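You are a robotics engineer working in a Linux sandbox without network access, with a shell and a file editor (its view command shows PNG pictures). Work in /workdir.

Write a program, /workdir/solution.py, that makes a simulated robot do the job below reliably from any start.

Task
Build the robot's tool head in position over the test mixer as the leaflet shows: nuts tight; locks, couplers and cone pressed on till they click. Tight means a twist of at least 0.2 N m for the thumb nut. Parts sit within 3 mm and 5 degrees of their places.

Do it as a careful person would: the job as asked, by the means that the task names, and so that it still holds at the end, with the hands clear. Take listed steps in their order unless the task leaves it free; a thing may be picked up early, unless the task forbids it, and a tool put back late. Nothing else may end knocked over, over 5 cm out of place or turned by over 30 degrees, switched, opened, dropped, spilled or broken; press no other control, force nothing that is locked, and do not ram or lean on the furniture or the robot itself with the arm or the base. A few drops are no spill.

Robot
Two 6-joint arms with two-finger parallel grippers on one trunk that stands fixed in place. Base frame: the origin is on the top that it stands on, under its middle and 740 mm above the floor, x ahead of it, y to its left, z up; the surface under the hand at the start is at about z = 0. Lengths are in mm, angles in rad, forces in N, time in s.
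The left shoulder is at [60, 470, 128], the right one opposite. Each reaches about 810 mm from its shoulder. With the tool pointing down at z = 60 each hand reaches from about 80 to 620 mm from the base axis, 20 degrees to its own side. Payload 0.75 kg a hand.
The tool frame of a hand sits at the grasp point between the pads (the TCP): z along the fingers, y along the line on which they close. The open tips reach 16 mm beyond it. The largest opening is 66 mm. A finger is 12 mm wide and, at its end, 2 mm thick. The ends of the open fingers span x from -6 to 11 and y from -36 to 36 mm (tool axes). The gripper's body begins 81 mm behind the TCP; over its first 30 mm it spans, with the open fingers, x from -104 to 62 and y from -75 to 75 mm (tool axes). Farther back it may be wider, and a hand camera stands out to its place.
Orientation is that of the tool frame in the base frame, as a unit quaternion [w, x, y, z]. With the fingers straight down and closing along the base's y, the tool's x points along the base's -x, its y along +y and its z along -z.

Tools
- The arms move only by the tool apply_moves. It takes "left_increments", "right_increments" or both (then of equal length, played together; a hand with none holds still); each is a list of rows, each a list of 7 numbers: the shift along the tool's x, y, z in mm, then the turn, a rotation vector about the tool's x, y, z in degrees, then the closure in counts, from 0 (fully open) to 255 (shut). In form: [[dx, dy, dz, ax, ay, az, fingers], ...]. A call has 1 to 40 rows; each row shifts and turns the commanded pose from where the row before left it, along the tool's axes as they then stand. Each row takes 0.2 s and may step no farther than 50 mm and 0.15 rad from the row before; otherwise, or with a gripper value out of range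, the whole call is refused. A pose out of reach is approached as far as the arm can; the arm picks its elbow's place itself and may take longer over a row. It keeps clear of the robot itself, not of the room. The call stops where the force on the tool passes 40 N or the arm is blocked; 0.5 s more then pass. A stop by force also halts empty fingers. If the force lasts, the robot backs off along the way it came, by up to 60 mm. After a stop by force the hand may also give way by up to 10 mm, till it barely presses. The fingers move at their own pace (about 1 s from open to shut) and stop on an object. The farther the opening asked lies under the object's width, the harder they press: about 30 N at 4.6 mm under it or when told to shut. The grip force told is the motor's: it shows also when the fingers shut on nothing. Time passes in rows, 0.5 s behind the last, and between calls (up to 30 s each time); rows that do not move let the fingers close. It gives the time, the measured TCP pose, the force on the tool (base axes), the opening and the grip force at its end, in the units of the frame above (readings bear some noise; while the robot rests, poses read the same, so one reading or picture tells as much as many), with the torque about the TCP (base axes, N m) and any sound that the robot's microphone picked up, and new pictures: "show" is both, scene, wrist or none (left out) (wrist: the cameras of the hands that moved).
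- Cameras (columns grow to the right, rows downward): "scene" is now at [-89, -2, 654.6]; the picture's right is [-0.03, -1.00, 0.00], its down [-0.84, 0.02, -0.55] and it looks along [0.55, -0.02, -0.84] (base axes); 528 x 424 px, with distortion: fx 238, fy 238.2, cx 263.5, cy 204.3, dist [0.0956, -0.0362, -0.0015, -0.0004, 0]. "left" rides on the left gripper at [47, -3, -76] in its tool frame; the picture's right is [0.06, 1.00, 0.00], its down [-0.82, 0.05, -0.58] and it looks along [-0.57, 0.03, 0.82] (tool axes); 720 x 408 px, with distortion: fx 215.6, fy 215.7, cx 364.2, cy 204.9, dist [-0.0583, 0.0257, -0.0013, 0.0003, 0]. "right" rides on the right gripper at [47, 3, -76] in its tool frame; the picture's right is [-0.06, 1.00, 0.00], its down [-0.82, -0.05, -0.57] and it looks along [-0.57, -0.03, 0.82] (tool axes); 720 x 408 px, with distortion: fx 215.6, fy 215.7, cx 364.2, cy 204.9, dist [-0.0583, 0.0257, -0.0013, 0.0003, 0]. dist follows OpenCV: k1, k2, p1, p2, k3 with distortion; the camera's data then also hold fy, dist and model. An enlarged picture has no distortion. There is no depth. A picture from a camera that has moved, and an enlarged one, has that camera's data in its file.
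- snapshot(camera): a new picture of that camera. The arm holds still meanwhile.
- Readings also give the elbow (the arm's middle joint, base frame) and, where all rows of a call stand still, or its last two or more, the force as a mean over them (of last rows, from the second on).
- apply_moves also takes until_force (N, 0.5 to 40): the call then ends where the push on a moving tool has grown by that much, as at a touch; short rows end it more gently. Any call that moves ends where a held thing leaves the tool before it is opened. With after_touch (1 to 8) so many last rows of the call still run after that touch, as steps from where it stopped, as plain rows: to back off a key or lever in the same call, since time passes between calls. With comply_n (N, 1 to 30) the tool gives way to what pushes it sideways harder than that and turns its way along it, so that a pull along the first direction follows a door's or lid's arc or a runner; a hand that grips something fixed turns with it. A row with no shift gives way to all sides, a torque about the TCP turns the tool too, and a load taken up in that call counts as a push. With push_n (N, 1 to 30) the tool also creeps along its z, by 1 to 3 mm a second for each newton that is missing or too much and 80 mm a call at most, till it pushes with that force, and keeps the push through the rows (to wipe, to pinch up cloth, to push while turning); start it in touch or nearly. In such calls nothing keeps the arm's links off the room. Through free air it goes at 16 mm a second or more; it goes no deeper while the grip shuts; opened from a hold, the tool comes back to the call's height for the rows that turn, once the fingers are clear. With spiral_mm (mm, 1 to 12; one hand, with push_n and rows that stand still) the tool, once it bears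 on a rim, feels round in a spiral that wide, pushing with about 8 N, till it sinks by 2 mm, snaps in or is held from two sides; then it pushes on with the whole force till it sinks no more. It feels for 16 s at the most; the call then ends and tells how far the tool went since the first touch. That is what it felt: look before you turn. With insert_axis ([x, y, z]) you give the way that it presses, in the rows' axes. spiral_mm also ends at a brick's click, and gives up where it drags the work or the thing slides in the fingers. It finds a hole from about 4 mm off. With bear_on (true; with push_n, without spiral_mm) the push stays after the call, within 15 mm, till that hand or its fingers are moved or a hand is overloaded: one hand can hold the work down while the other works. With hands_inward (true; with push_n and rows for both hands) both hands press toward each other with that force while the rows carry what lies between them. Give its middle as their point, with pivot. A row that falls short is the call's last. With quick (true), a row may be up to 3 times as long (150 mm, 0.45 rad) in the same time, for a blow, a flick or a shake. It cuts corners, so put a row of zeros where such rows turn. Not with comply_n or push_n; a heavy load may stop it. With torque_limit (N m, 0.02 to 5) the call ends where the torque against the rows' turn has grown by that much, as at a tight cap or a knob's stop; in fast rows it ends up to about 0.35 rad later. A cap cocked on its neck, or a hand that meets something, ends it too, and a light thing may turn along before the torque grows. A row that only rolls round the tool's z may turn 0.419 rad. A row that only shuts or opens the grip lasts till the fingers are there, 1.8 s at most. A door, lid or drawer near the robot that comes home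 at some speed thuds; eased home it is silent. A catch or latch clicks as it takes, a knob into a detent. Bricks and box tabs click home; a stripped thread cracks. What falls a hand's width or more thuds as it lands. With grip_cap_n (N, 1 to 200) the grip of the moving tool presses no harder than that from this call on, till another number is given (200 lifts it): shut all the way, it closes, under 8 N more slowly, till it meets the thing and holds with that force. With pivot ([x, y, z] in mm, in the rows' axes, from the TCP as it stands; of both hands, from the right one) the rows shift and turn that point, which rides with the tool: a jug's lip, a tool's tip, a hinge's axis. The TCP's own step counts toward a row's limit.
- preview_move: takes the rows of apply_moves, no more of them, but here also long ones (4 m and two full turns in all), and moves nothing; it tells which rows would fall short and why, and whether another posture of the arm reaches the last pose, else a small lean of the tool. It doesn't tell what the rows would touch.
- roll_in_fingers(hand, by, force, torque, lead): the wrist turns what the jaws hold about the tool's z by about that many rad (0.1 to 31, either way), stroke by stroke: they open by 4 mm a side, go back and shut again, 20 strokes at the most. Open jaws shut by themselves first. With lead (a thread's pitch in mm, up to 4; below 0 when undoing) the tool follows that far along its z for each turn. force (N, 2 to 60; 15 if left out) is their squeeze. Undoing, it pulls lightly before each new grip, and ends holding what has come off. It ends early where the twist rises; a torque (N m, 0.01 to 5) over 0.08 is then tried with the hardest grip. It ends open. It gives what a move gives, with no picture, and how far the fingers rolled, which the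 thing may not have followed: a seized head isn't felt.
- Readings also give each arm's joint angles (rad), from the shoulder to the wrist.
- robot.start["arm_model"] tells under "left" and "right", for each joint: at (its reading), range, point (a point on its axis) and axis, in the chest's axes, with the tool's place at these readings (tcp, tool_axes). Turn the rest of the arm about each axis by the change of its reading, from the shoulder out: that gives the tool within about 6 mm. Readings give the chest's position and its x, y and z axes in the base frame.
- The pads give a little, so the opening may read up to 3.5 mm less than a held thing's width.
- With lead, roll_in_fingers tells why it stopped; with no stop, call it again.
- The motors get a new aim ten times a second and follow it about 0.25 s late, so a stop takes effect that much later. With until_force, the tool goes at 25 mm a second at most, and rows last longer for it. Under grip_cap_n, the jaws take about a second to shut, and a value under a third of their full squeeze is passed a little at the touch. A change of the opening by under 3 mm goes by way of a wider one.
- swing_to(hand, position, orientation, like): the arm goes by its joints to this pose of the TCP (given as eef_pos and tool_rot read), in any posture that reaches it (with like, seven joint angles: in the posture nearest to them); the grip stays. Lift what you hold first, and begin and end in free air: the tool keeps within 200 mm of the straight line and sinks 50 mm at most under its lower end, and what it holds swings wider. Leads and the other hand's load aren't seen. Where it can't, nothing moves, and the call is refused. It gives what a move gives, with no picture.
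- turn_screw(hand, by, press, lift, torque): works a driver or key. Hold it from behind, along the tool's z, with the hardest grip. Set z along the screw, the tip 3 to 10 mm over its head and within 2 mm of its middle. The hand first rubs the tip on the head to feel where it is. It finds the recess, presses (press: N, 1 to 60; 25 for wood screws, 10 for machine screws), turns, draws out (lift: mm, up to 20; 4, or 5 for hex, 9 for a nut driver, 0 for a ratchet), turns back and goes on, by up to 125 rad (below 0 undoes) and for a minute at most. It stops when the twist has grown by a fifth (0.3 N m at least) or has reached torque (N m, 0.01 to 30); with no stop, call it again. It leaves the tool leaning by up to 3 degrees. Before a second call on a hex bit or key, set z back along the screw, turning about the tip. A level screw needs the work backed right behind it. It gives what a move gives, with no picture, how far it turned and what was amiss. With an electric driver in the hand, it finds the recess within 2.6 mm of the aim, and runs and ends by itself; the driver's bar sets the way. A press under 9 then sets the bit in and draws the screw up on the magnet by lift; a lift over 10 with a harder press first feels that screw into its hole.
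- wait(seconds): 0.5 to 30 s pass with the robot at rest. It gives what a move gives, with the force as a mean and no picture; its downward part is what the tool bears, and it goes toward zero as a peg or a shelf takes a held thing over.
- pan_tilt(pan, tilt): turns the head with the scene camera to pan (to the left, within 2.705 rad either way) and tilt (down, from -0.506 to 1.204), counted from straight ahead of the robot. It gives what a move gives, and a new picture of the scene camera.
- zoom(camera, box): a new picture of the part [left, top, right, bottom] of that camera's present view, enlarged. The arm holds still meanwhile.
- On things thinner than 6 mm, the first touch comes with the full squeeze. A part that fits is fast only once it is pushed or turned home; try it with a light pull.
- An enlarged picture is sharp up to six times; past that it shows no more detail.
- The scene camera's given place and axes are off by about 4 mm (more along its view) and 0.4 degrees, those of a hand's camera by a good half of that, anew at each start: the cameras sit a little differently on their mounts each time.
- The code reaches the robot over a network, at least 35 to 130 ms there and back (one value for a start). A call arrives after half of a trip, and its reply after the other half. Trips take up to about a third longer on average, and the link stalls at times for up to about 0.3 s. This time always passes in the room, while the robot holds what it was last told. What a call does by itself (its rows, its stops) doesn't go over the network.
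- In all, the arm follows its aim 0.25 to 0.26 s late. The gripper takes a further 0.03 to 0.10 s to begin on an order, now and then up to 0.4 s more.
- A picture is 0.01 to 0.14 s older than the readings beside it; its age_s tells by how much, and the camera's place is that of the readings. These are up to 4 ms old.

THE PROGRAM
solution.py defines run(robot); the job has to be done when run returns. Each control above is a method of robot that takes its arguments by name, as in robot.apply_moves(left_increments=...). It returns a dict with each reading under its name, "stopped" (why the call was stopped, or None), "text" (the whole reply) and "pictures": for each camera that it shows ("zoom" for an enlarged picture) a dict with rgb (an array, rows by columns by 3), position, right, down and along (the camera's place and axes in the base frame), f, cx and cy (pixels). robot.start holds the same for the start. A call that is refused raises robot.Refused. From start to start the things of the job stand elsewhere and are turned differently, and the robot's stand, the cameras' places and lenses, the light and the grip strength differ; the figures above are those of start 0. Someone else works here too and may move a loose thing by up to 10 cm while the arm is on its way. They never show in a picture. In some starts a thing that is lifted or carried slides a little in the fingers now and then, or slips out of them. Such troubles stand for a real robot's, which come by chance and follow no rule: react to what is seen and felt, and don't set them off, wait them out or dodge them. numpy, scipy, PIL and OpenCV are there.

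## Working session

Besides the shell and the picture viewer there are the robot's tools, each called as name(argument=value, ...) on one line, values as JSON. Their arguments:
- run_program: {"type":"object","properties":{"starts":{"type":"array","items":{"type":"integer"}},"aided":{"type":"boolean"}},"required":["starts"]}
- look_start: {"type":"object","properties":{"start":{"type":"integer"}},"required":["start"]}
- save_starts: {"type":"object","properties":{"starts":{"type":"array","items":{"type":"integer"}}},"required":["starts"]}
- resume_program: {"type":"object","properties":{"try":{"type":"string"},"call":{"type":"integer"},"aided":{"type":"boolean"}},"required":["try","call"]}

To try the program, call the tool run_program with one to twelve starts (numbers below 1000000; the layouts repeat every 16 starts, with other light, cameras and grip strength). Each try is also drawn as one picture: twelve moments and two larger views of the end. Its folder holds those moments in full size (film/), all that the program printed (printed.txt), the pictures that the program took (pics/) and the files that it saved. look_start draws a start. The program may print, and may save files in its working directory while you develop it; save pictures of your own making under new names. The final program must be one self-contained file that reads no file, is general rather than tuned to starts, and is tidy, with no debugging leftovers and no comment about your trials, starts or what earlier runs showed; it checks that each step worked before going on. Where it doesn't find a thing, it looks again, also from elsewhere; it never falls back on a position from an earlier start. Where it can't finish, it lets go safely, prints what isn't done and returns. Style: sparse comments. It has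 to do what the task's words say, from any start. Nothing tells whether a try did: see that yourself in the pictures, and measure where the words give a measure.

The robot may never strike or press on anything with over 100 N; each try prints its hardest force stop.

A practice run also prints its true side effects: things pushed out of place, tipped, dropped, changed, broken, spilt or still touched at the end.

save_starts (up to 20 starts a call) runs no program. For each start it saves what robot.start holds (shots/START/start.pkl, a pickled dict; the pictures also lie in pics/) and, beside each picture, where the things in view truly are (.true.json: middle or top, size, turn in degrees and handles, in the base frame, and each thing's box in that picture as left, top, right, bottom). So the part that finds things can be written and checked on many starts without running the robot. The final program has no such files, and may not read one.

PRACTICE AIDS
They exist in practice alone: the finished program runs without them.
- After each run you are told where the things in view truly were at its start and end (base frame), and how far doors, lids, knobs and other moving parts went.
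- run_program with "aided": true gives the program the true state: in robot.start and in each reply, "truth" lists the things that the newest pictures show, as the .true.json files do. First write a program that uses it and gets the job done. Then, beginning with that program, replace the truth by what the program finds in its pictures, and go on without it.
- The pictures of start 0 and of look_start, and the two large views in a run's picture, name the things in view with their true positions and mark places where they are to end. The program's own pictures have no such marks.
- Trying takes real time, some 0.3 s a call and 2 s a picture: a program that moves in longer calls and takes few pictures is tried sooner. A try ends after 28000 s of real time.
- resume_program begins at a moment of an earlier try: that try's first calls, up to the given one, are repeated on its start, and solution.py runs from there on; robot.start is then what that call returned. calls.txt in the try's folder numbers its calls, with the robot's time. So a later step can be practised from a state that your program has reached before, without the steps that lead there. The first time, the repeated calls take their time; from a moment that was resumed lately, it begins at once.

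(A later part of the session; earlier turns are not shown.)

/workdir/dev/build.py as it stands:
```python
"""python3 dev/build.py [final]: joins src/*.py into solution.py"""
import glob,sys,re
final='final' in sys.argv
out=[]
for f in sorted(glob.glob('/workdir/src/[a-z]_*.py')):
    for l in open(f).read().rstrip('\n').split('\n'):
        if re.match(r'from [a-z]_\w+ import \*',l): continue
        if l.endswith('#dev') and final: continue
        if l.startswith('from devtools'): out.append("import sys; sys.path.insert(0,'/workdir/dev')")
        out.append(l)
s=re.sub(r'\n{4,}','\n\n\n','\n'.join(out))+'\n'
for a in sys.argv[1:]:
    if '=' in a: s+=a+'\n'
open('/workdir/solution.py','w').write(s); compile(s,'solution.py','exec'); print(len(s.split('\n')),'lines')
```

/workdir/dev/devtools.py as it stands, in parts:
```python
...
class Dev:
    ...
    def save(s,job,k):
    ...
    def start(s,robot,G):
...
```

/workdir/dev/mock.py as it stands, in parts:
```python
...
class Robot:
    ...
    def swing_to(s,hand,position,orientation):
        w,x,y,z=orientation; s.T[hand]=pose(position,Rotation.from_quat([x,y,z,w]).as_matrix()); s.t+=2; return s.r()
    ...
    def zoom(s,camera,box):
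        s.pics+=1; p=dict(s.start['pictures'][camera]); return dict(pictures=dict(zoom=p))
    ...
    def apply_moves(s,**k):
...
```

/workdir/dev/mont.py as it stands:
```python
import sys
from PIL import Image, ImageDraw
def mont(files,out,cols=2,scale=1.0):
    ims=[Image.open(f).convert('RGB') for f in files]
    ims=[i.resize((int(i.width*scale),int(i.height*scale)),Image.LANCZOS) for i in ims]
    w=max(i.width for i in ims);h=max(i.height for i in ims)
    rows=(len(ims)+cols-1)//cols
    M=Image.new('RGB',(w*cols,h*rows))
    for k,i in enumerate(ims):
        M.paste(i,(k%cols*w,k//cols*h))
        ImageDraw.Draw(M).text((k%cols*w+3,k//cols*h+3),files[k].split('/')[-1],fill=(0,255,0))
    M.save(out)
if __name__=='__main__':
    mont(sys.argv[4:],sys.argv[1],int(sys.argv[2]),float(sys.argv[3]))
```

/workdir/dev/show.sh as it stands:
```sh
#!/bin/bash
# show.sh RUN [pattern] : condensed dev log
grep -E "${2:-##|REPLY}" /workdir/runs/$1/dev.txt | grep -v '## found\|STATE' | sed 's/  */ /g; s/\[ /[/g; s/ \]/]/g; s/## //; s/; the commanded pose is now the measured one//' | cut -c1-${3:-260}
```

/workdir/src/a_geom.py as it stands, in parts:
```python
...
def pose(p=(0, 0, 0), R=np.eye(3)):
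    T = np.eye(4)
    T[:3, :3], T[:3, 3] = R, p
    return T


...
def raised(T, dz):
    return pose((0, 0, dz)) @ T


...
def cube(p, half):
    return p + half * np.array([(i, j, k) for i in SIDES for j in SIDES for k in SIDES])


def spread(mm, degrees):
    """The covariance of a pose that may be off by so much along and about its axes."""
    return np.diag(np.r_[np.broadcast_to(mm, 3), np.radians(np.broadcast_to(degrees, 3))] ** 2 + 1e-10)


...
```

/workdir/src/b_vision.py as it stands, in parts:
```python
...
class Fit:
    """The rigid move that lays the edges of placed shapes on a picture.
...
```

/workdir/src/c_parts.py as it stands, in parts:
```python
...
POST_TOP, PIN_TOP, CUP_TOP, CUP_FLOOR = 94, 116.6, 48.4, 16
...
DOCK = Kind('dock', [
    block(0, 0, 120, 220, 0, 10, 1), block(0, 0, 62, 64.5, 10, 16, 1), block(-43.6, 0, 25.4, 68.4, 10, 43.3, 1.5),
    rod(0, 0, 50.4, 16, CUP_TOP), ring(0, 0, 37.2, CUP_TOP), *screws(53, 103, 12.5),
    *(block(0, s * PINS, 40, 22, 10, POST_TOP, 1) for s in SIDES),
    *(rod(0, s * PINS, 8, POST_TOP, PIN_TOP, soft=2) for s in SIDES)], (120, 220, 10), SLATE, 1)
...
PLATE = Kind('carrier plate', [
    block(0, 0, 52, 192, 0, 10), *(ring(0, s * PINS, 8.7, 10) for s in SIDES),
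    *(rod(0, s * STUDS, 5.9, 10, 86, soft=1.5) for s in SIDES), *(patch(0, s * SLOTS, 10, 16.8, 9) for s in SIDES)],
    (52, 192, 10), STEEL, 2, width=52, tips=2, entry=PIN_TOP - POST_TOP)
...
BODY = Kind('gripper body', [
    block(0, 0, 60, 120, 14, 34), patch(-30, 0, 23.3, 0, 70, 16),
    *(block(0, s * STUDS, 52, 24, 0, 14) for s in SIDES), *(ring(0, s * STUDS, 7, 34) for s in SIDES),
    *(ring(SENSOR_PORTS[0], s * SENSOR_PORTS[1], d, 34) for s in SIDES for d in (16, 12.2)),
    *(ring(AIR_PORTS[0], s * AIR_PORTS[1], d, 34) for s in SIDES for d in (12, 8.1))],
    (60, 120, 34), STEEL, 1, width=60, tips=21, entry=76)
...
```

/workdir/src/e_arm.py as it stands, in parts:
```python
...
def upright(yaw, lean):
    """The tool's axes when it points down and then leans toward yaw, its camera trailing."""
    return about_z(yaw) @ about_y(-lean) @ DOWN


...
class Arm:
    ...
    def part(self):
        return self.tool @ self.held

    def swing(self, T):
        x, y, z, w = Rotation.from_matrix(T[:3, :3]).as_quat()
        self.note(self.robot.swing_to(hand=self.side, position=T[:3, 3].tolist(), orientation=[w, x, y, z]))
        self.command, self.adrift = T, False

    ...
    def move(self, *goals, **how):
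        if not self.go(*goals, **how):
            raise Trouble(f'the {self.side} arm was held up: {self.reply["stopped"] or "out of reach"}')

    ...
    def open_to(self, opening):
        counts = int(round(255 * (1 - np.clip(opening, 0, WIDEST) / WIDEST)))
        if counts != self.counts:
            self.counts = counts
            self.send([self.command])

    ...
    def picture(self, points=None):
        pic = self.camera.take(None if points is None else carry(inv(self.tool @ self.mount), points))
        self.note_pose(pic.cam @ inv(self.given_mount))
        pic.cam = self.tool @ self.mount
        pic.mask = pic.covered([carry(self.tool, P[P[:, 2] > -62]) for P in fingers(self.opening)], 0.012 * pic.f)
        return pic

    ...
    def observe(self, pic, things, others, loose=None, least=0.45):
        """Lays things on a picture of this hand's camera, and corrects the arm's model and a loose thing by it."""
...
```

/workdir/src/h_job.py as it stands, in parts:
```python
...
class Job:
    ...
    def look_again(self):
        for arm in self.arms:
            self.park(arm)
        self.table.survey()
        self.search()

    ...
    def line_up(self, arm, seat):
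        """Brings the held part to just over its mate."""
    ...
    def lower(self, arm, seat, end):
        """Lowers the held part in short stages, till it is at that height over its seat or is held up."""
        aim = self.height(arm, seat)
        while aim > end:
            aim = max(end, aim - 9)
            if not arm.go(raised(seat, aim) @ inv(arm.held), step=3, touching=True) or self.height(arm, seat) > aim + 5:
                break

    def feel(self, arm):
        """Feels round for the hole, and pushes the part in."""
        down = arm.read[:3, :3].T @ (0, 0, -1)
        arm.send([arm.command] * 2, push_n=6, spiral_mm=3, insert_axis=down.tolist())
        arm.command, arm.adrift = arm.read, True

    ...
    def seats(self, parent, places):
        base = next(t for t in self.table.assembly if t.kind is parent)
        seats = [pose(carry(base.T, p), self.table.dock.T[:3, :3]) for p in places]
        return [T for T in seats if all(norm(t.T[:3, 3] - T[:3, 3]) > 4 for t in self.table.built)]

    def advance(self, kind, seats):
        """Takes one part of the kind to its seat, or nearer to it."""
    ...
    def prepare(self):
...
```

```bash
cd /workdir; dev/show.sh 019_start0 '##|REPLY|check' | grep -v gripped | sed 's/ sd .*//'
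```

```text
[38] carry setting vial left 0.59 [155.1 104.7 -0.] [287.3 -45.5 16.] lean 10.00 yaw -75.00 -59.95
[58] lowered setting vial [0.5 -1. 2.2]
[60] before release [0. 1.2 3.3] 0.15
[63] fit#23 check setting vial 0.86 135 x [-0.5 0. 0.7 -0.1 -0.4 0.]
[63] carry carrier plate left 3.46 [366.5 208.5 -0.] [160. 0. 0.] lean 0.00 yaw -95.27 -90.00
[80] carry carrier plate right 0.17 [159.6 -0.2 0.] [287.3 -45.5 94.] lean 0.00 yaw 90.12 90.05
[102] lowered carrier plate [-0.3 0.9 -0.7]
[104] before release [0. 0.3 -0.2] 0.21
[107] fit#35 check carrier plate 0.89 269 x [0.1 -0.1 0.2 0. 0.2 0.1]
[107] carry gripper finger right 0.30 [262.1 -283.5 6.] [287.3 -22. 58.] lean 0.00 yaw 86.19 90.05
[126] lowered gripper finger [0.6 1.8 45.5]
[127] REPLY the right tool went since the first touch: [-1.1, -1.2, -45.5] / stopped in row 2 (right hand): it sank and bears again, or is held from two sides
[127] felt gripper finger [-1.5 1. -0.]
[129] before release [-0.5 1.5 2.9] 1.31
[132] fit#44 check gripper finger 0.89 64 x [0. 0.1 0.7 -0.1 -0.1 0.3]
[132] carry gripper finger right 0.74 [262.2 -228.9 6.] [287.3 -69. 58.] lean 0.00 yaw -90.85 90.05
[154] lowered gripper finger [0.1 1. 0.1]
[156] before release [0.3 -0.1 0.1] 0.18
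[159] fit#53 check gripper finger 0.83 48 x [0.1 -0.2 0.2 0.6 0.2 0.2]
[159] carry dock lock right 1.13 [413. -140.8 -0.] [287.3 36.5 104.] lean 10.00 yaw 30.00 90.05
[177] REPLY heard: snap
[178] lowered dock lock [-0.1 -0.3 0.6]
[178] pressed True [-0.1 -0.3 0.6]
[180] before release [0.5 -0.8 0.5] 0.22
[183] fit#62 check dock lock 0.58 41 x [0.1 -0.5 -0.6 0.3 0.2 0.]
[183] carry dock lock right 2.16 [411.3 -310.9 -0.] [287.4 -127.5 104.] lean 15.00 yaw 165.00 90.05
[197] REPLY heard: snap
[198] lowered dock lock [0. 0.1 1.8]
[198] pressed True [0. 0.1 1.8]
[200] before release [0.5 -0.5 1.8] 0.34
[203] fit#71 check dock lock 0.77 48 x [-0.2 -0.3 0.7 0.1 -0.2 -0.]
[203] carry gripper body left 2.41 [261.3 256.2 0.] [287.3 -45.5 104.] lean 20.00 yaw -94.84 -89.95
[207] TROUBLE the gripper body is not where it was
[213] carry gripper body left 2.42 [207.3 313.8 -0.] [287.3 -45.5 104.] lean 20.00 yaw -93.93 -89.95
[232] lowered gripper body [-0.7 0.6 76.2]
[233] REPLY the left tool went since the first touch: [2.3, -3.8, -16.7] / stopped in row 2 (left hand): it sank and bears again, or is held from two sides
[233] felt gripper body [1.9 -4.9 59.9]
[242] lowered gripper body [-0.6 -0.1 76.7]
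[243] REPLY the left tool went since the first touch: [0.0, -0.4, -17.3] / stopped in row 2 (left hand): it sank and bears again, or is held from two sides
[243] felt gripper body [-0.3 -1.4 59.6]
[252] lowered gripper body [-0.8 0.5 76.6]
[253] REPLY the left tool went since the first touch: [2.1, -3.7, -16.2] / stopped in row 2 (left hand): it sank and bears again, or is held from two sides
[253] felt gripper body [1.3 -4.4 60.1]
[256] before release [1.8 2. 95.3] 1.61
[259] fit#89 check gripper body 0.34 92 x [0. 0. -0.5 -0.1 0.1 0.1]
[259] carry finger sensor right 0.02 [322.1 -229.1 6.] [309.1 -65.5 124.] lean 0.00 yaw 45.00 60.05
[271] REPLY heard: pop, pop
```

```bash
cd /workdir; dev/show.sh 019_start1 '.' 230 | tail -17 | grep -v plan; echo; dev/show.sh 019_start0 '.' 200 | awk -F'[][]' '$2>=222&&$2<=243' | grep -v slid | sed 's/ dq.*F / F /'; python3 dev/mont.py dev/m.png 3 0.7 runs/019_start0/fits/{075,076,077,078,080,081}.jpg; tail -5 runs/019_start1/calls.txt; ls runs/019_start1/film
```

```text
[88] went r [158.9 3.8 76.] miss [0.8 0.7 0.1] [0.2 0. -0.] dq [-1.8 0.4 -0.9 1.1 -2.9 -2.] lead [0.6 -3.9 -16.4 1.2 -1.7 -4.] F [-2.2 -12.6 0.3] w 46.10
[90] fit#27 carrier plate 0.94 225 x [0. 2.9 -0.5 -0.1 -0. -0.1] sd [0.1 0.2 0.5 0.2 0.2 0.2]
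[91] went r [158.9 6.5 33.] miss [2. -0.3 -1.2] [-0. -0.2 0.] dq [-2.7 1.6 1.6 -4. -3.6 -1.1] lead [1. -4.1 -2.8 1. -1.1 0.4] F [0.4 3. 3.8] w 62.90
[92] fit#28 carrier plate 0.92 285 x [-0. 0.1 -0.1 -0. -0.1 -0.] sd [0.1 0.2 0.3 0.2 0.1 0.1]
[93] went r [159. 6.6 33.] miss [1. -0.5 -3.] [-0.2 0. 0.] dq [-2. 5.4 1.6 -0.6 -3.9 -2.5] lead [1.2 -4.7 -3.3 -2.7 -0.4 0.6] F [-1.4 -5.5 2.8] w 62.90
[94] went r [159. 6.6 33.] miss [-0.2 -2.1 -5.] [-0.5 0.2 0.1] dq [-0.9 6.5 7.1 1.3 -4.4 -3.7] lead [1.6 -6.5 -3.9 1.6 0.4 1.1] F [1.9 6.4 3.] w 62.90
[95] went r [159. 6.6 33.] miss [0. -0.2 0.5] [0.1 -0.1 0.1] dq [0.4 -2.3 2.3 -1.2 -1.5 -1.1] lead [1.8 -8.8 -6.4 -2.9 1.3 1.8] F [-1.4 -5.9 2.4] w 62.90
[96] went r [159. 6.6 18.] miss [0.1 1. 1.2] [0.2 0. -0.1] dq [-0.4 -0.5 -3.6 1.3 1.4 -0.1] lead [-2.5 -8. -7.2 1.9 1.6 2.1] F [-1.5 -2. 3.6] w 62.90
[97] gripped carrier plate 51.60
[97] off [1. 0. 0.9 0. 0. -0.]
[98] went r [159.1 7.6 24.9] miss [-0.3 -0. -2.5] [-0.4 0.1 -0.] dq [0.8 8.2 -5.1 -0.4 4.2 1.6] lead [-1.9 -48. -16.1 1.6 6.3 1.1] F [-1.2 -0.9 -9.1] w 51.60
[99] went r [158.8 7.6 67.4] miss [-0.4 -0.6 -4.] [-0.5 0.2 -0.] dq [-0.3 9.2 -1.4 2. 2.3 -0.4] lead [0.3 -51. -14.3 1.7 5.5 -2.3] F [0.7 1.3 -10.1] w 51.60
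[100] went r [205.8 -138. 155.5] miss [0.8 0.1 0.6] [-0.1 -0.3 0.] dq [1.5 0.1 -2.6 -5.8 2. 2.] lead [-2.5 -43.2 -5.9 -3.2 0. -2.2] F [4.7 12.1 -1.3] w 51.60
[101] slid 0.91 [-0.5 -0.2 0.2 0.2 0.1 -0.1] snug 0.89
[101] fit#29 held carrier plate 0.89 265 x [-0.1 -0.2 0. 0.1 0. -0.1] sd [0.3 0.1 0.3 0.2 0.3 0.1]
[101] fit#30 dock 0.84 193 x [0.6 -0.8 0.2 -0.1 -0.1 -0.1] sd [0.4 0.2 0.5 0.2 0.2 0.2]
[102] REPLY heard: thud / stopped in row 11 (right hand): the held thing left the tool

[222] went l [206.9 317.9 89.7] miss [-1.3 1.7 -0.9] [0.2 -0.2 -0.4] F [0.4 -2.8 -13.] w 59.70
[223] went l [377.3 -1.5 239.3] miss [0.3 -2.1 -9.4] [-1.9 -1.3 -0.4] F [-13.9 20.6 -13.6] w 59.70
[224] fit#75 held gripper body 0.80 222 x [-1.8 -0.1 0.5 0. -0.1 0.1] sd [0.1 0.1 0.2 0.3 0.3 0.2]
[224] fit#76 dock 0.89 99 x [0. -0.1 -0.1 -0. 0. 0.] sd [0.4 0.4 0.5 0.2 0.2 0.2]
[225] went l [197.3 -1.7 239.3] miss [-0.7 -0.5 -6.5] [1. 0.1 -0.2] F [7.9 -18.2 3.4] w 59.70
[226] fit#77 held gripper body 0.80 222 x [-0. -0.1 -0. 0. -0. 0.1] sd [0.1 0.1 0.2 0.3 0.3 0.2]
[226] fit#78 dock 0.87 75 x [0.1 0.9 -0.3 0.1 0.1 0.] sd [0.4 0.4 0.5 0.2 0.2 0.2]
[227] went l [287.3 -43.9 239.3] miss [-0.2 -1.6 -8.4] [0.9 0.3 -0.4] F [-11.8 22.2 -15.9] w 59.70
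[228] went l [287.5 -42.1 223.1] miss [0.6 -1.1 -7.2] [0.7 0.2 -0.] F [12.8 -26.2 5.1] w 59.70
[229] went l [287.5 -42.1 223.1] miss [-0.1 -1.4 -4.8] [0.3 0.2 -0.] F [11.9 -25.9 6.1] w 59.70
[230] went l [287.5 -42.1 223.1] miss [0.1 -0.9 -0.2] [0. 0. 0.1] F [7.8 -15.6 0.1] w 59.70
[231] went l [287.5 -42.1 223.1] miss [-0.6 0.3 -0.7] [0. 0.2 0.1] F [11.6 -23.9 5.5] w 59.70
[232] went l [287.5 -42.1 213.4] miss [-0.8 0.8 6.] [-0.6 -0.2 0.3] F [10.7 -22.5 8.1] w 59.70
[232] lowered gripper body [-0.7 0.6 76.2]
[233] REPLY the left tool went since the first touch: [2.3, -3.8, -16.7] / stopped in row 2 (left hand): it sank and bears again, or is held from two sides
[233] felt gripper body [1.9 -4.9 59.9]
[234] went l [287.5 -42.1 227.1] miss [-0.4 -0.3 5.3] [-0.9 -0.1 0.2] F [-10.6 23.1 -14.8] w 59.70
[236] went l [377.3 0.6 239.1] miss [1.6 -0.1 -3.2] [-2.7 -1.3 0.] F [16.4 -22. 6.2] w 59.70
[237] fit#79 held gripper body 0.81 227 x [0. 0. -0. -0. 3. -0.1] sd [0.1 0.1 0.2 0.3 0.3 0.2]
[237] fit#80 dock 0.84 92 x [1.1 -0.6 -0.4 -0. -0.1 0.1] sd [0.4 0.4 0.5 0.2 0.2 0.2]
[238] went l [197.3 -0.2 239.1] miss [0.1 -0.4 -1.7] [-0.1 -0.1 0.1] F [7.3 -19.9 2.6] w 59.70
[239] fit#81 held gripper body 0.80 226 x [-0. -0. -0.1 0. -0. -0.] sd [0.1 0.1 0.2 0.3 0.3 0.2]
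[239] fit#82 dock 0.86 62 x [0.1 0.5 -0. 0. 0. 0.] sd [0.4 0.5 0.5 0.2 0.2 0.2]
[240] went l [287.5 -42.1 239.1] miss [0.3 0.2 -8.4] [0.6 0.6 0.2] F [-11.1 22.3 -15.8] w 59.70
[241] went l [287.5 -41.5 222.9] miss [-0.1 -0.3 -1.3] [0.5 0.3 0.1] F [11.6 -23.7 4.8] w 59.70
[242] went l [287.5 -41.5 212.6] miss [-0.7 0.3 7.] [-0.8 -0.2 0.1] F [10.6 -22.4 5.7] w 59.70
[242] lowered gripper body [-0.6 -0.1 76.7]
[243] REPLY the left tool went since the first touch: [0.0, -0.4, -17.3] / stopped in row 2 (left hand): it sank and bears again, or is held from two sides
[243] felt gripper body [-0.3 -1.4 59.6]
98 197.1 s apply_moves
99 198.7 s apply_moves
100 201.8 s apply_moves
101 201.9 s zoom
102 205.0 s apply_moves
00_0s.png
01_19s.png
02_37s.png
03_57s.png
04_71s.png
05_89s.png
06_110s.png
07_123s.png
08_138s.png
09_160s.png
10_185s.png
11_205s.png
```

View /workdir/dev/m.png

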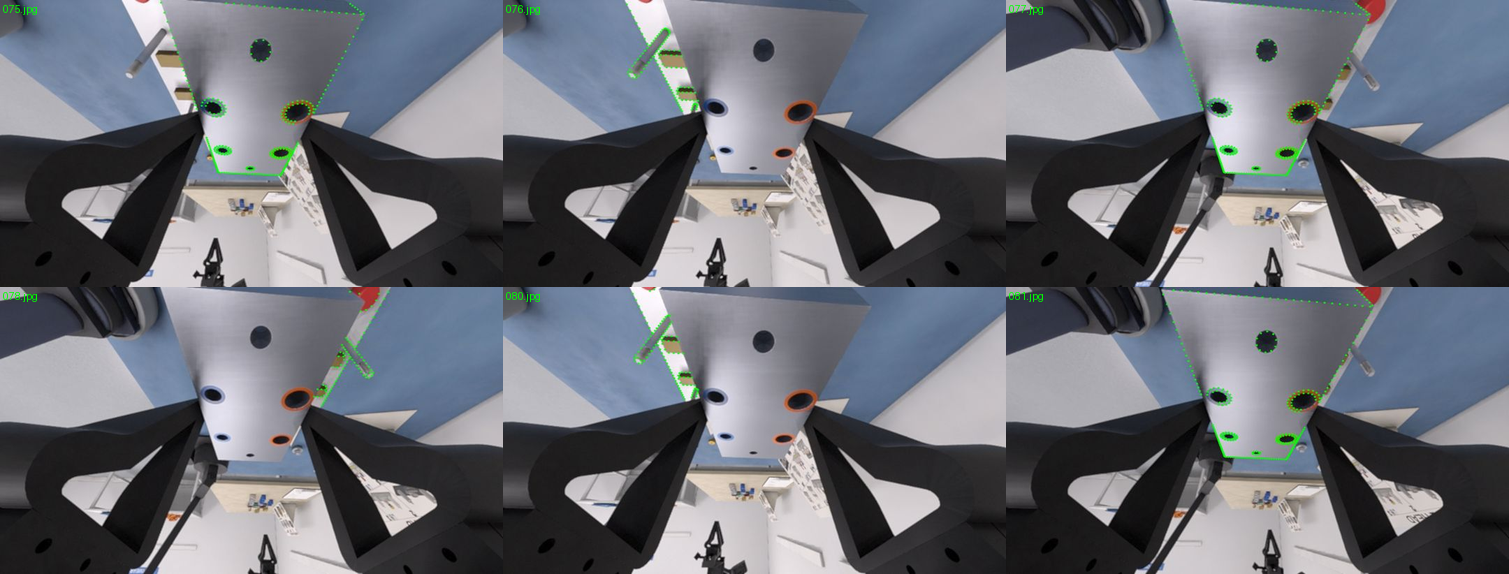

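```bash
cd /workdir; cat > solution.py <<'E'
import numpy as np, sys, pickle, re
def run(robot):
    def show(t,r):
        ls=[l for l in r['text'].split('\n') if l and not re.match(r'(left|right)_|clock|chest|head|picture|(left|right) joints allow|stops so far',l)]
        print(t,r['left_eef_pos'],r['left_wrist_force'],ls)
    Z=[0]*6+[255]
    from scipy.spatial.transform import Rotation as Ro
    def look():
        robot.zoom(camera='scene',box=[236,140,324,211]); robot.zoom(camera='right',box=[240,110,480,246])
    R=Ro.from_euler('z',90,degrees=True)*Ro.from_euler('y',-20,degrees=True)*Ro.from_matrix(np.diag([-1.,1,-1]))
    R=Ro.from_euler('z',50,degrees=True)*Ro.from_euler('y',-50,degrees=True)*Ro.from_matrix(np.diag([-1.,1,-1]))
    x,y,z,w=R.as_quat(); robot.swing_to(hand='right',position=[205,-170,160],orientation=[w,x,y,z])
    robot.apply_moves(right_increments=[[0]*7]); look()
    show('spiral',robot.apply_moves(left_increments=[Z]*2,push_n=6,spiral_mm=3,insert_axis=[0.342,0,0.94])); look()
    show('spiral',robot.apply_moves(left_increments=[Z]*2,push_n=6,spiral_mm=3,insert_axis=[0.342,0,0.94])); look()
E
```

```text
(no output)
```

resume_program(try="019_start0", call=232)

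```text
start 0: the program ran to its end; ended at 451 s after 10 calls; force stops 1, the hardest at 40 N; side effects: th plate is still touched; picture: runs/020_start0/film.png
truly, at the start (base frame, mm): setting vial middle [157.0, 101.0, 31.0], turned -98.0 degrees; carrier plate middle [370.0, 206.0, 43.0], turned -95.0 degrees; gripper finger middle [265.0, -235.0, 35.0], turned -90.0 degrees; gripper finger middle [265.0, -290.0, 35.0], turned -90.0 degrees; gripper body middle [264.0, 251.0, 17.0], turned -95.0 degrees; finger sensor middle [325.0, -235.0, 23.0], turned -90.0 degrees; spacer sleeve middle [162.0, 383.0, 10.0], turned -127.0 degrees; finger sensor middle [325.0, -290.0, 23.0], turned -90.0 degrees; spacer sleeve middle [387.0, 334.0, 10.0], turned -66.0 degrees; flange bar middle [459.0, 194.0, 10.0], turned -88.0 degrees; air coupler middle [265.0, -355.0, 26.0], turned -90.0 degrees; thumb nut middle [231.0, -458.0, 7.0], turned -99.0 degrees; dock lock middle [417.0, -146.0, 9.0], turned -73.0 degrees; air coupler middle [325.0, -355.0, 26.0], turned -90.0 degrees; thumb nut middle [323.0, -507.0, 7.0], turned -100.0 degrees; dock lock middle [415.0, -317.0, 9.0], turned -114.0 degrees
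truly, at the end (base frame, mm): setting vial middle [290.0, -49.0, 47.0], turned -85.0 degrees; carrier plate middle [289.0, -49.0, 137.0], turned -90.0 degrees; gripper finger middle [290.0, -73.0, 87.0], turned 90.0 degrees; gripper finger middle [290.0, -25.0, 87.0], turned -90.0 degrees; gripper body middle [267.0, 246.0, 17.0], turned -95.0 degrees; finger sensor middle [325.0, -235.0, 23.0], turned -90.0 degrees; spacer sleeve middle [162.0, 383.0, 10.0], turned -127.0 degrees; finger sensor middle [325.0, -290.0, 23.0], turned -90.0 degrees; spacer sleeve middle [387.0, 334.0, 10.0], turned -66.0 degrees; flange bar middle [459.0, 194.0, 10.0], turned -88.0 degrees; thumb nut middle [231.0, -458.0, 7.0], turned -99.0 degrees; dock lock middle [290.0, 32.0, 113.0], turned -13.0 degrees; air coupler middle [325.0, -355.0, 26.0], turned -90.0 degrees; thumb nut middle [323.0, -507.0, 7.0], turned -100.0 degrees; dock lock middle [408.0, -398.0, 9.0], turned -118.0 degrees; changer cone middle [383.0, -428.0, 16.0], turned -117.0 degrees
spiral [298.3, -47.9, 174.3] [4.5, -10.3, 2.6] []
spiral [304.2, -52.9, 123.6] [-6.1, 7.6, 7.8] ['the left tool went since the first touch: [1.7, -0.9, -25.5]']
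```

```bash
cd /workdir; ls runs/020_start0/pics/*.png | tail -7; python3 dev/mont.py dev/m.png 2 0.9 $(ls runs/020_start0/pics/*zoom.png | tail -6)
```

```text
runs/020_start0/pics/270_zoom.png
runs/020_start0/pics/271_zoom.png
runs/020_start0/pics/274_zoom.png
runs/020_start0/pics/275_zoom.png
runs/020_start0/pics/277_zoom.png
runs/020_start0/pics/278_zoom.png
```

View /workdir/dev/m.png

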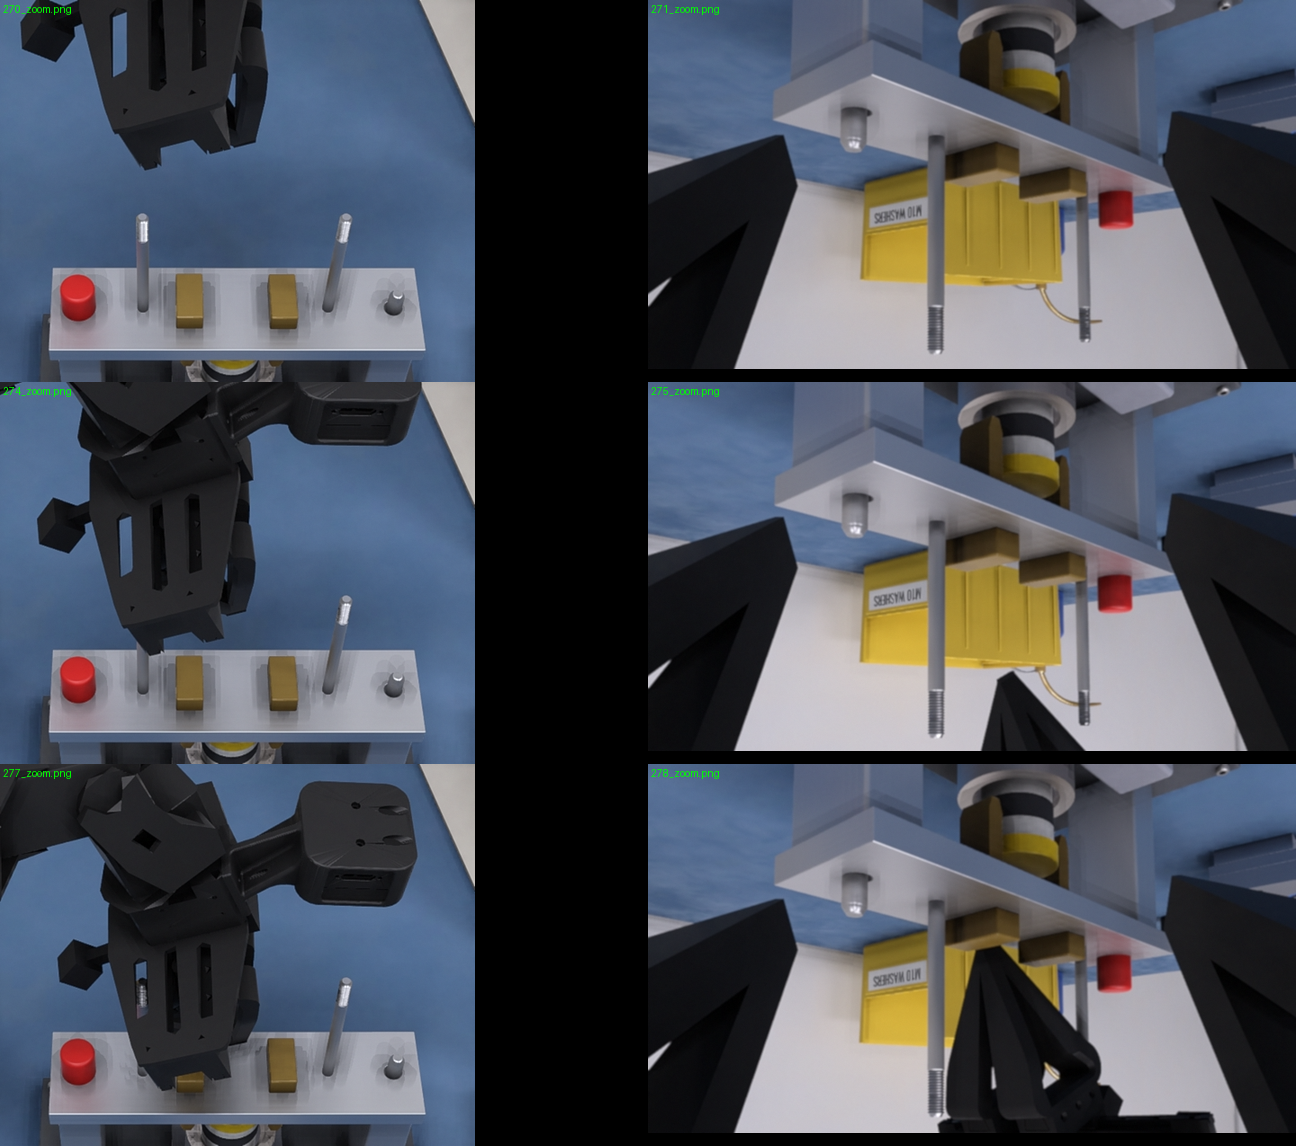

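```bash
cd /workdir; python3 dev/build.py; cat >> solution.py <<'E'
def run(robot):
    robot = DEV.start(robot, globals()); j=Job(robot); j.prepare(); t=j.table
    while seats:=j.seats(DOCK,[(0,0,POST_TOP)]):
        try: j.advance(PLATE,seats)
        except Moved: j.look_again()
    def mount(arm,seat):
        j.line_up(arm,seat); R=j.arms[0]
        R.swing(pose(t.dock.T[:3,3]+(-95,-75,160),upright(38,62))); R.open_to(66)
        def look(tag):
            pic=R.picture(cube(t.dock.T[:3,3]+(0,0,190),np.array([20,62,35]))); 
            R.observe(pic,t.assembly,[(BODY.shape,arm.part)],least=0.3)
            f=Fit(pic,[(BODY.shape,arm.part)],[a.placed for a in t.assembly],arm.part,spread(3,2),search=8,reach=3); DEV.fit('side',pic,f,[(BODY.shape,arm.part)],[a.placed for a in t.assembly])
            DEV.say(tag,arm.part[:3,3]-seat[:3,3],f.score,f.x*[1,1,1,57,57,57])
        look('hover')
        off=pose((0,3,0))@seat
        arm.move(raised(off,82)@inv(arm.held)); j.lower(arm,off,-3); look('lowered')
        j.feel(arm); look('felt'); j.feel(arm); look('felt2')
        raise SystemExit
    j.mount=mount
    while True:
        try: j.advance(BODY,j.seats(PLATE,[(0,0,10)]))
        except Moved: j.look_again()
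        except SystemExit: return
E
```

```text
1482 lines
```

run_program(starts=[0])

```text
start 0: the program crashed; ended at 203 s after 102 calls; force stops 0; side effects: none; picture: runs/021_start0/film.png
truly, at the start (base frame, mm): setting vial middle [157.0, 101.0, 31.0], turned -98.0 degrees; carrier plate middle [370.0, 206.0, 43.0], turned -95.0 degrees; gripper finger middle [265.0, -235.0, 35.0], turned -90.0 degrees; gripper finger middle [265.0, -290.0, 35.0], turned -90.0 degrees; gripper body middle [264.0, 251.0, 17.0], turned -95.0 degrees; finger sensor middle [325.0, -235.0, 23.0], turned -90.0 degrees; spacer sleeve middle [162.0, 383.0, 10.0], turned -127.0 degrees; finger sensor middle [325.0, -290.0, 23.0], turned -90.0 degrees; spacer sleeve middle [387.0, 334.0, 10.0], turned -66.0 degrees; flange bar middle [459.0, 194.0, 10.0], turned -88.0 degrees; air coupler middle [265.0, -355.0, 26.0], turned -90.0 degrees; thumb nut middle [231.0, -458.0, 7.0], turned -99.0 degrees; dock lock middle [417.0, -146.0, 9.0], turned -73.0 degrees; air coupler middle [325.0, -355.0, 26.0], turned -90.0 degrees; thumb nut middle [323.0, -507.0, 7.0], turned -100.0 degrees; dock lock middle [415.0, -317.0, 9.0], turned -114.0 degrees
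truly, at the end (base frame, mm): setting vial middle [148.0, 122.0, 16.0], turned -10.0 degrees; carrier plate middle [290.0, -50.0, 137.0], turned -90.0 degrees; gripper finger middle [265.0, -235.0, 35.0], turned -90.0 degrees; gripper finger middle [265.0, -290.0, 35.0], turned -90.0 degrees; gripper body middle [494.0, 9.0, 33.0], turned 10.0 degrees; finger sensor middle [325.0, -235.0, 23.0], turned -90.0 degrees; spacer sleeve middle [162.0, 383.0, 10.0], turned -127.0 degrees; finger sensor middle [325.0, -290.0, 23.0], turned -90.0 degrees; spacer sleeve middle [387.0, 334.0, 10.0], turned -66.0 degrees; flange bar middle [459.0, 194.0, 10.0], turned -88.0 degrees; air coupler middle [265.0, -355.0, 26.0], turned -90.0 degrees; thumb nut middle [231.0, -458.0, 7.0], turned -99.0 degrees; dock lock middle [417.0, -146.0, 9.0], turned -73.0 degrees; air coupler middle [325.0, -355.0, 26.0], turned -90.0 degrees; thumb nut middle [323.0, -507.0, 7.0], turned -100.0 degrees; dock lock middle [415.0, -317.0, 9.0], turned -114.0 degrees
Traceback (most recent call last):
  File "solution.py", line 1502, in run
    try: j.advance(BODY,j.seats(PLATE,[(0,0,10)]))
         ~~~~~~~~~^^^^^^^^^^^^^^^^^^^^^^^^^^^^^^^^
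  File "solution.py", line 1449, in advance
    self.mount(way.arm, way.end)
    ~~~~~~~~~~^^^^^^^^^^^^^^^^^^
  File "solution.py", line 1488, in mount
    j.line_up(arm,seat); R=j.arms[0]
    ~~~~~~~~~^^^^^^^^^^
  File "solution.py", line 1350, in line_up
    arm.settle(raised(seat, kind.entry + 4) @ inv(arm.held), carry(arm.held, self.feet(kind)), 0.6)
    ~~~~~~~~~~^^^^^^^^^^^^^^^^^^^^^^^^^^^^^^^^^^^^^^^^^^^^^^^^^^^^^^^^^^^^^^^^^^^^^^^^^^^^^^^^^^^^^
  File "solution.py", line 830, in settle
    self.move(*([raised(goal, 4)] if high < 3 else []), goal, step=8)
    ~~~~~~~~~^^^^^^^^^^^^^^^^^^^^^^^^^^^^^^^^^^^^^^^^^^^^^^^^^^^^^^^^
  File "solution.py", line 816, in move
    if not self.go(*goals, **how):
           ~~~~~~~^^^^^^^^^^^^^^^
  File "solution.py", line 796, in go
    if not self.send(commands[i:i + 40], **how):
           ~~~~~~~~~^^^^^^^^^^^^^^^^^^^^^^^^^^^
  File "solution.py", line 775, in send
    return self.took(self.robot.apply_moves(**{self.side + '_increments': rows}, **how))
           ~~~~~~~~~^^^^^^^^^^^^^^^^^^^^^^^^^^^^^^^^^^^^^^^^^^^^^^^^^^^^^^^^^^^^^^^^^^^^
  File "solution.py", line 766, in took
    raise Lost(f'the {self.load.kind.name} slipped from the fingers')
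<run_path>.Lost: the gripper body slipped from the fingers
```

```bash
cd /workdir; dev/show.sh 021_start0 | tail -14; python3 dev/mont.py dev/m.png 2 1 $(ls runs/021_start0/pics/*zoom.png | tail -4)
```

```text
[38] carry carrier plate left 3.46 [366.5 208.5 -0.] [160. -25. 0.] lean 0.00 yaw -95.27 -90.00
[45] gripped carrier plate 51.40
[52] carry carrier plate right 0.18 [160.4 -24.3 0.] [287.3 -45.5 94.] lean 0.00 yaw 89.98 90.05
[62] gripped carrier plate 51.40
[77] lowered carrier plate [-0.3 1.1 0.1]
[79] before release [0.1 0.8 0.5] 0.13
[82] carry gripper body left 2.33 [261. 255.7 0.] [287.3 -45.5 104.] lean 20.00 yaw -94.93 -89.95
[91] gripped gripper body 60.00
[102] REPLY stopped in row 2 (left hand): the held thing left the tool
```

View /workdir/dev/m.png

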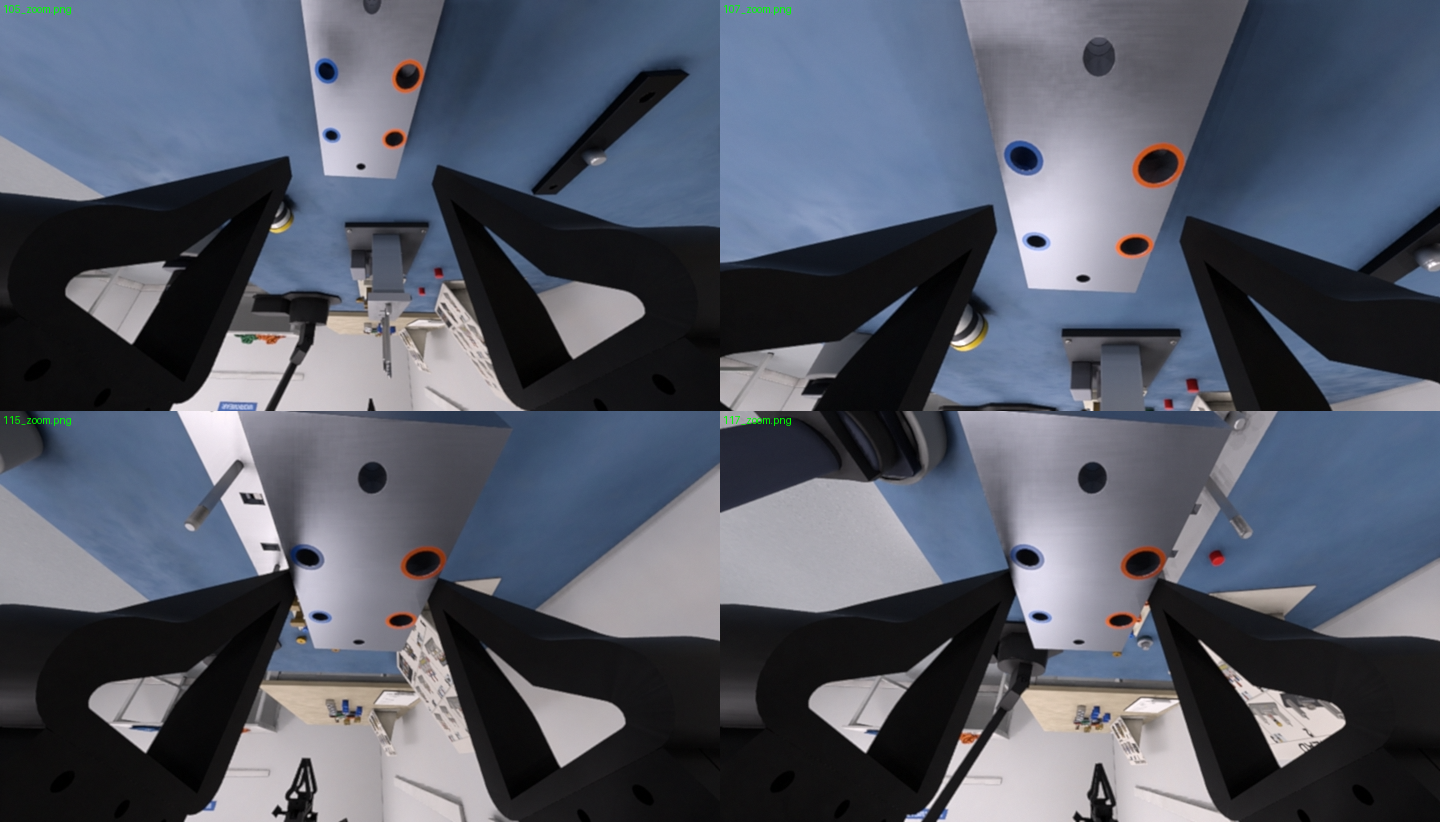

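```bash
cd /workdir; dev/show.sh 021_start0 '.' 230 | awk -F'[][]' '$2>=91' | grep -v slid ; ls runs/021_start0/film; python3 - <<'E'
import glob
from PIL import Image
fs=sorted(glob.glob('/workdir/runs/021_start0/film/*.png'))[-5:]
ims=[Image.open(f) for f in fs]; print([i.size for i in ims],fs)
W=Image.new('RGB',(1500,800))
for k,i in enumerate(ims):
    w,h=i.size; W.paste(i.crop((w*.25,h*.25,w*.75,h*.72)).resize((500,400)),((k%3)*500,(k//3)*400))
W.save('/workdir/dev/m.png')
E
```

```text
[91] gripped gripper body 60.00
[91] off [-0.3 -0. 0.3 0. 0. -0.]
[92] went l [261.8 256.9 45.5] miss [0.5 0.9 -1.8] [0.3 -0. -0.2] dq [1.1 5.9 0. 4.2 -2.4 2.9] lead [1.1 -27.8 -14. -1.7 0.7 1.7] F [-0.5 0.8 -13.5] w 60.00
[93] went l [262.3 257.7 88.7] miss [-1. 0.6 -0.9] [-0.1 0.2 -0.3] dq [3.1 -0.3 4.3 -6.2 0.4 11.7] lead [-1.7 -29.9 -14. -2.5 1.2 1.1] F [-0.6 -0.9 -13.6] w 60.00
[94] went l [377.3 -1.5 239.5] miss [-0.2 1.2 -13.4] [-0.9 -0.6 -0.1] dq [0.2 18.5 5.3 2.5 14.6 -1.1] lead [-3. -2.4 2.4 -1.3 -3.9 -0.9] F [-14.2 19.6 -13.7] w 60.00
[95] fit#29 held gripper body 0.79 218 x [-0.1 -0.1 5.7 0. 1.5 0.] sd [0.1 0.2 0.3 0.3 0.3 0.2]
[95] fit#30 dock 0.91 85 x [0. 0.5 -0.4 0.1 -0. -0.] sd [0.5 0.5 0.7 0.2 0.2 0.2]
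[96] went l [197.3 -1.6 239.5] miss [-0.2 0.2 -4.] [0.7 0.2 -0.2] dq [0.3 7.8 -0.6 -1.4 5.1 2.9] lead [-3.1 -45. 0.5 -1.8 -5.9 -0.7] F [7.2 -17.4 2.7] w 60.00
[97] fit#31 held gripper body 0.80 219 x [-0. -0.1 -0. 0. -0.1 0.] sd [0.1 0.2 0.2 0.3 0.3 0.2]
[97] fit#32 dock 0.83 75 x [0.1 1.4 -0.5 0.1 0.1 0.1] sd [0.4 0.4 0.6 0.2 0.2 0.2]
[98] went l [287.3 -43.8 239.5] miss [-1.7 2.3 6.4] [-0.4 -0.2 -0.1] dq [-0.8 -15.1 5.6 -1.4 2.1 1.5] lead [1.4 -54.1 0.7 -6. -6.9 2.7] F [-7.4 14.5 -14.8] w 59.70
[99] went l [287.5 -41.3 228.7] miss [1.3 2.6 5.] [0.1 -0.4 0.3] dq [1.3 -5.9 -7.5 7.8 11.4 -4.7] lead [1.5 -50. -1.3 -5.7 -7.4 2.4] F [9.4 -17.5 10.1] w 59.70
[100] went l [287.5 -41.3 228.7] miss [2.7 4. 1.5] [0.3 -0.2 0.1] dq [6.1 -7. 5.1 3.7 6.3 3.7] lead [-3.2 -5.8 1.4 -7.3 -9.4 3.4] F [-5. 15.7 1.2] w 59.70
[101] went l [287.5 -41.3 228.7] miss [2.7 2.8 3.2] [-0. -0.1 0.2] dq [6. -5.2 -2. 1.5 6.3 1.7] lead [-4.5 -48. -0.4 -8. -10.6 2.6] F [9.3 -14. 7.6] w 59.70
[102] REPLY stopped in row 2 (left hand): the held thing left the tool
00_0s.png
01_19s.png
02_32s.png
03_48s.png
04_66s.png
05_87s.png
06_108s.png
07_128s.png
08_145s.png
09_163s.png
10_186s.png
11_203s.png
[(640, 400), (640, 400), (640, 400), (640, 400), (640, 400)] ['/workdir/runs/021_start0/film/07_128s.png', '/workdir/runs/021_start0/film/08_145s.png', '/workdir/runs/021_start0/film/09_163s.png', '/workdir/runs/021_start0/film/10_186s.png', '/workdir/runs/021_start0/film/11_203s.png']
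```

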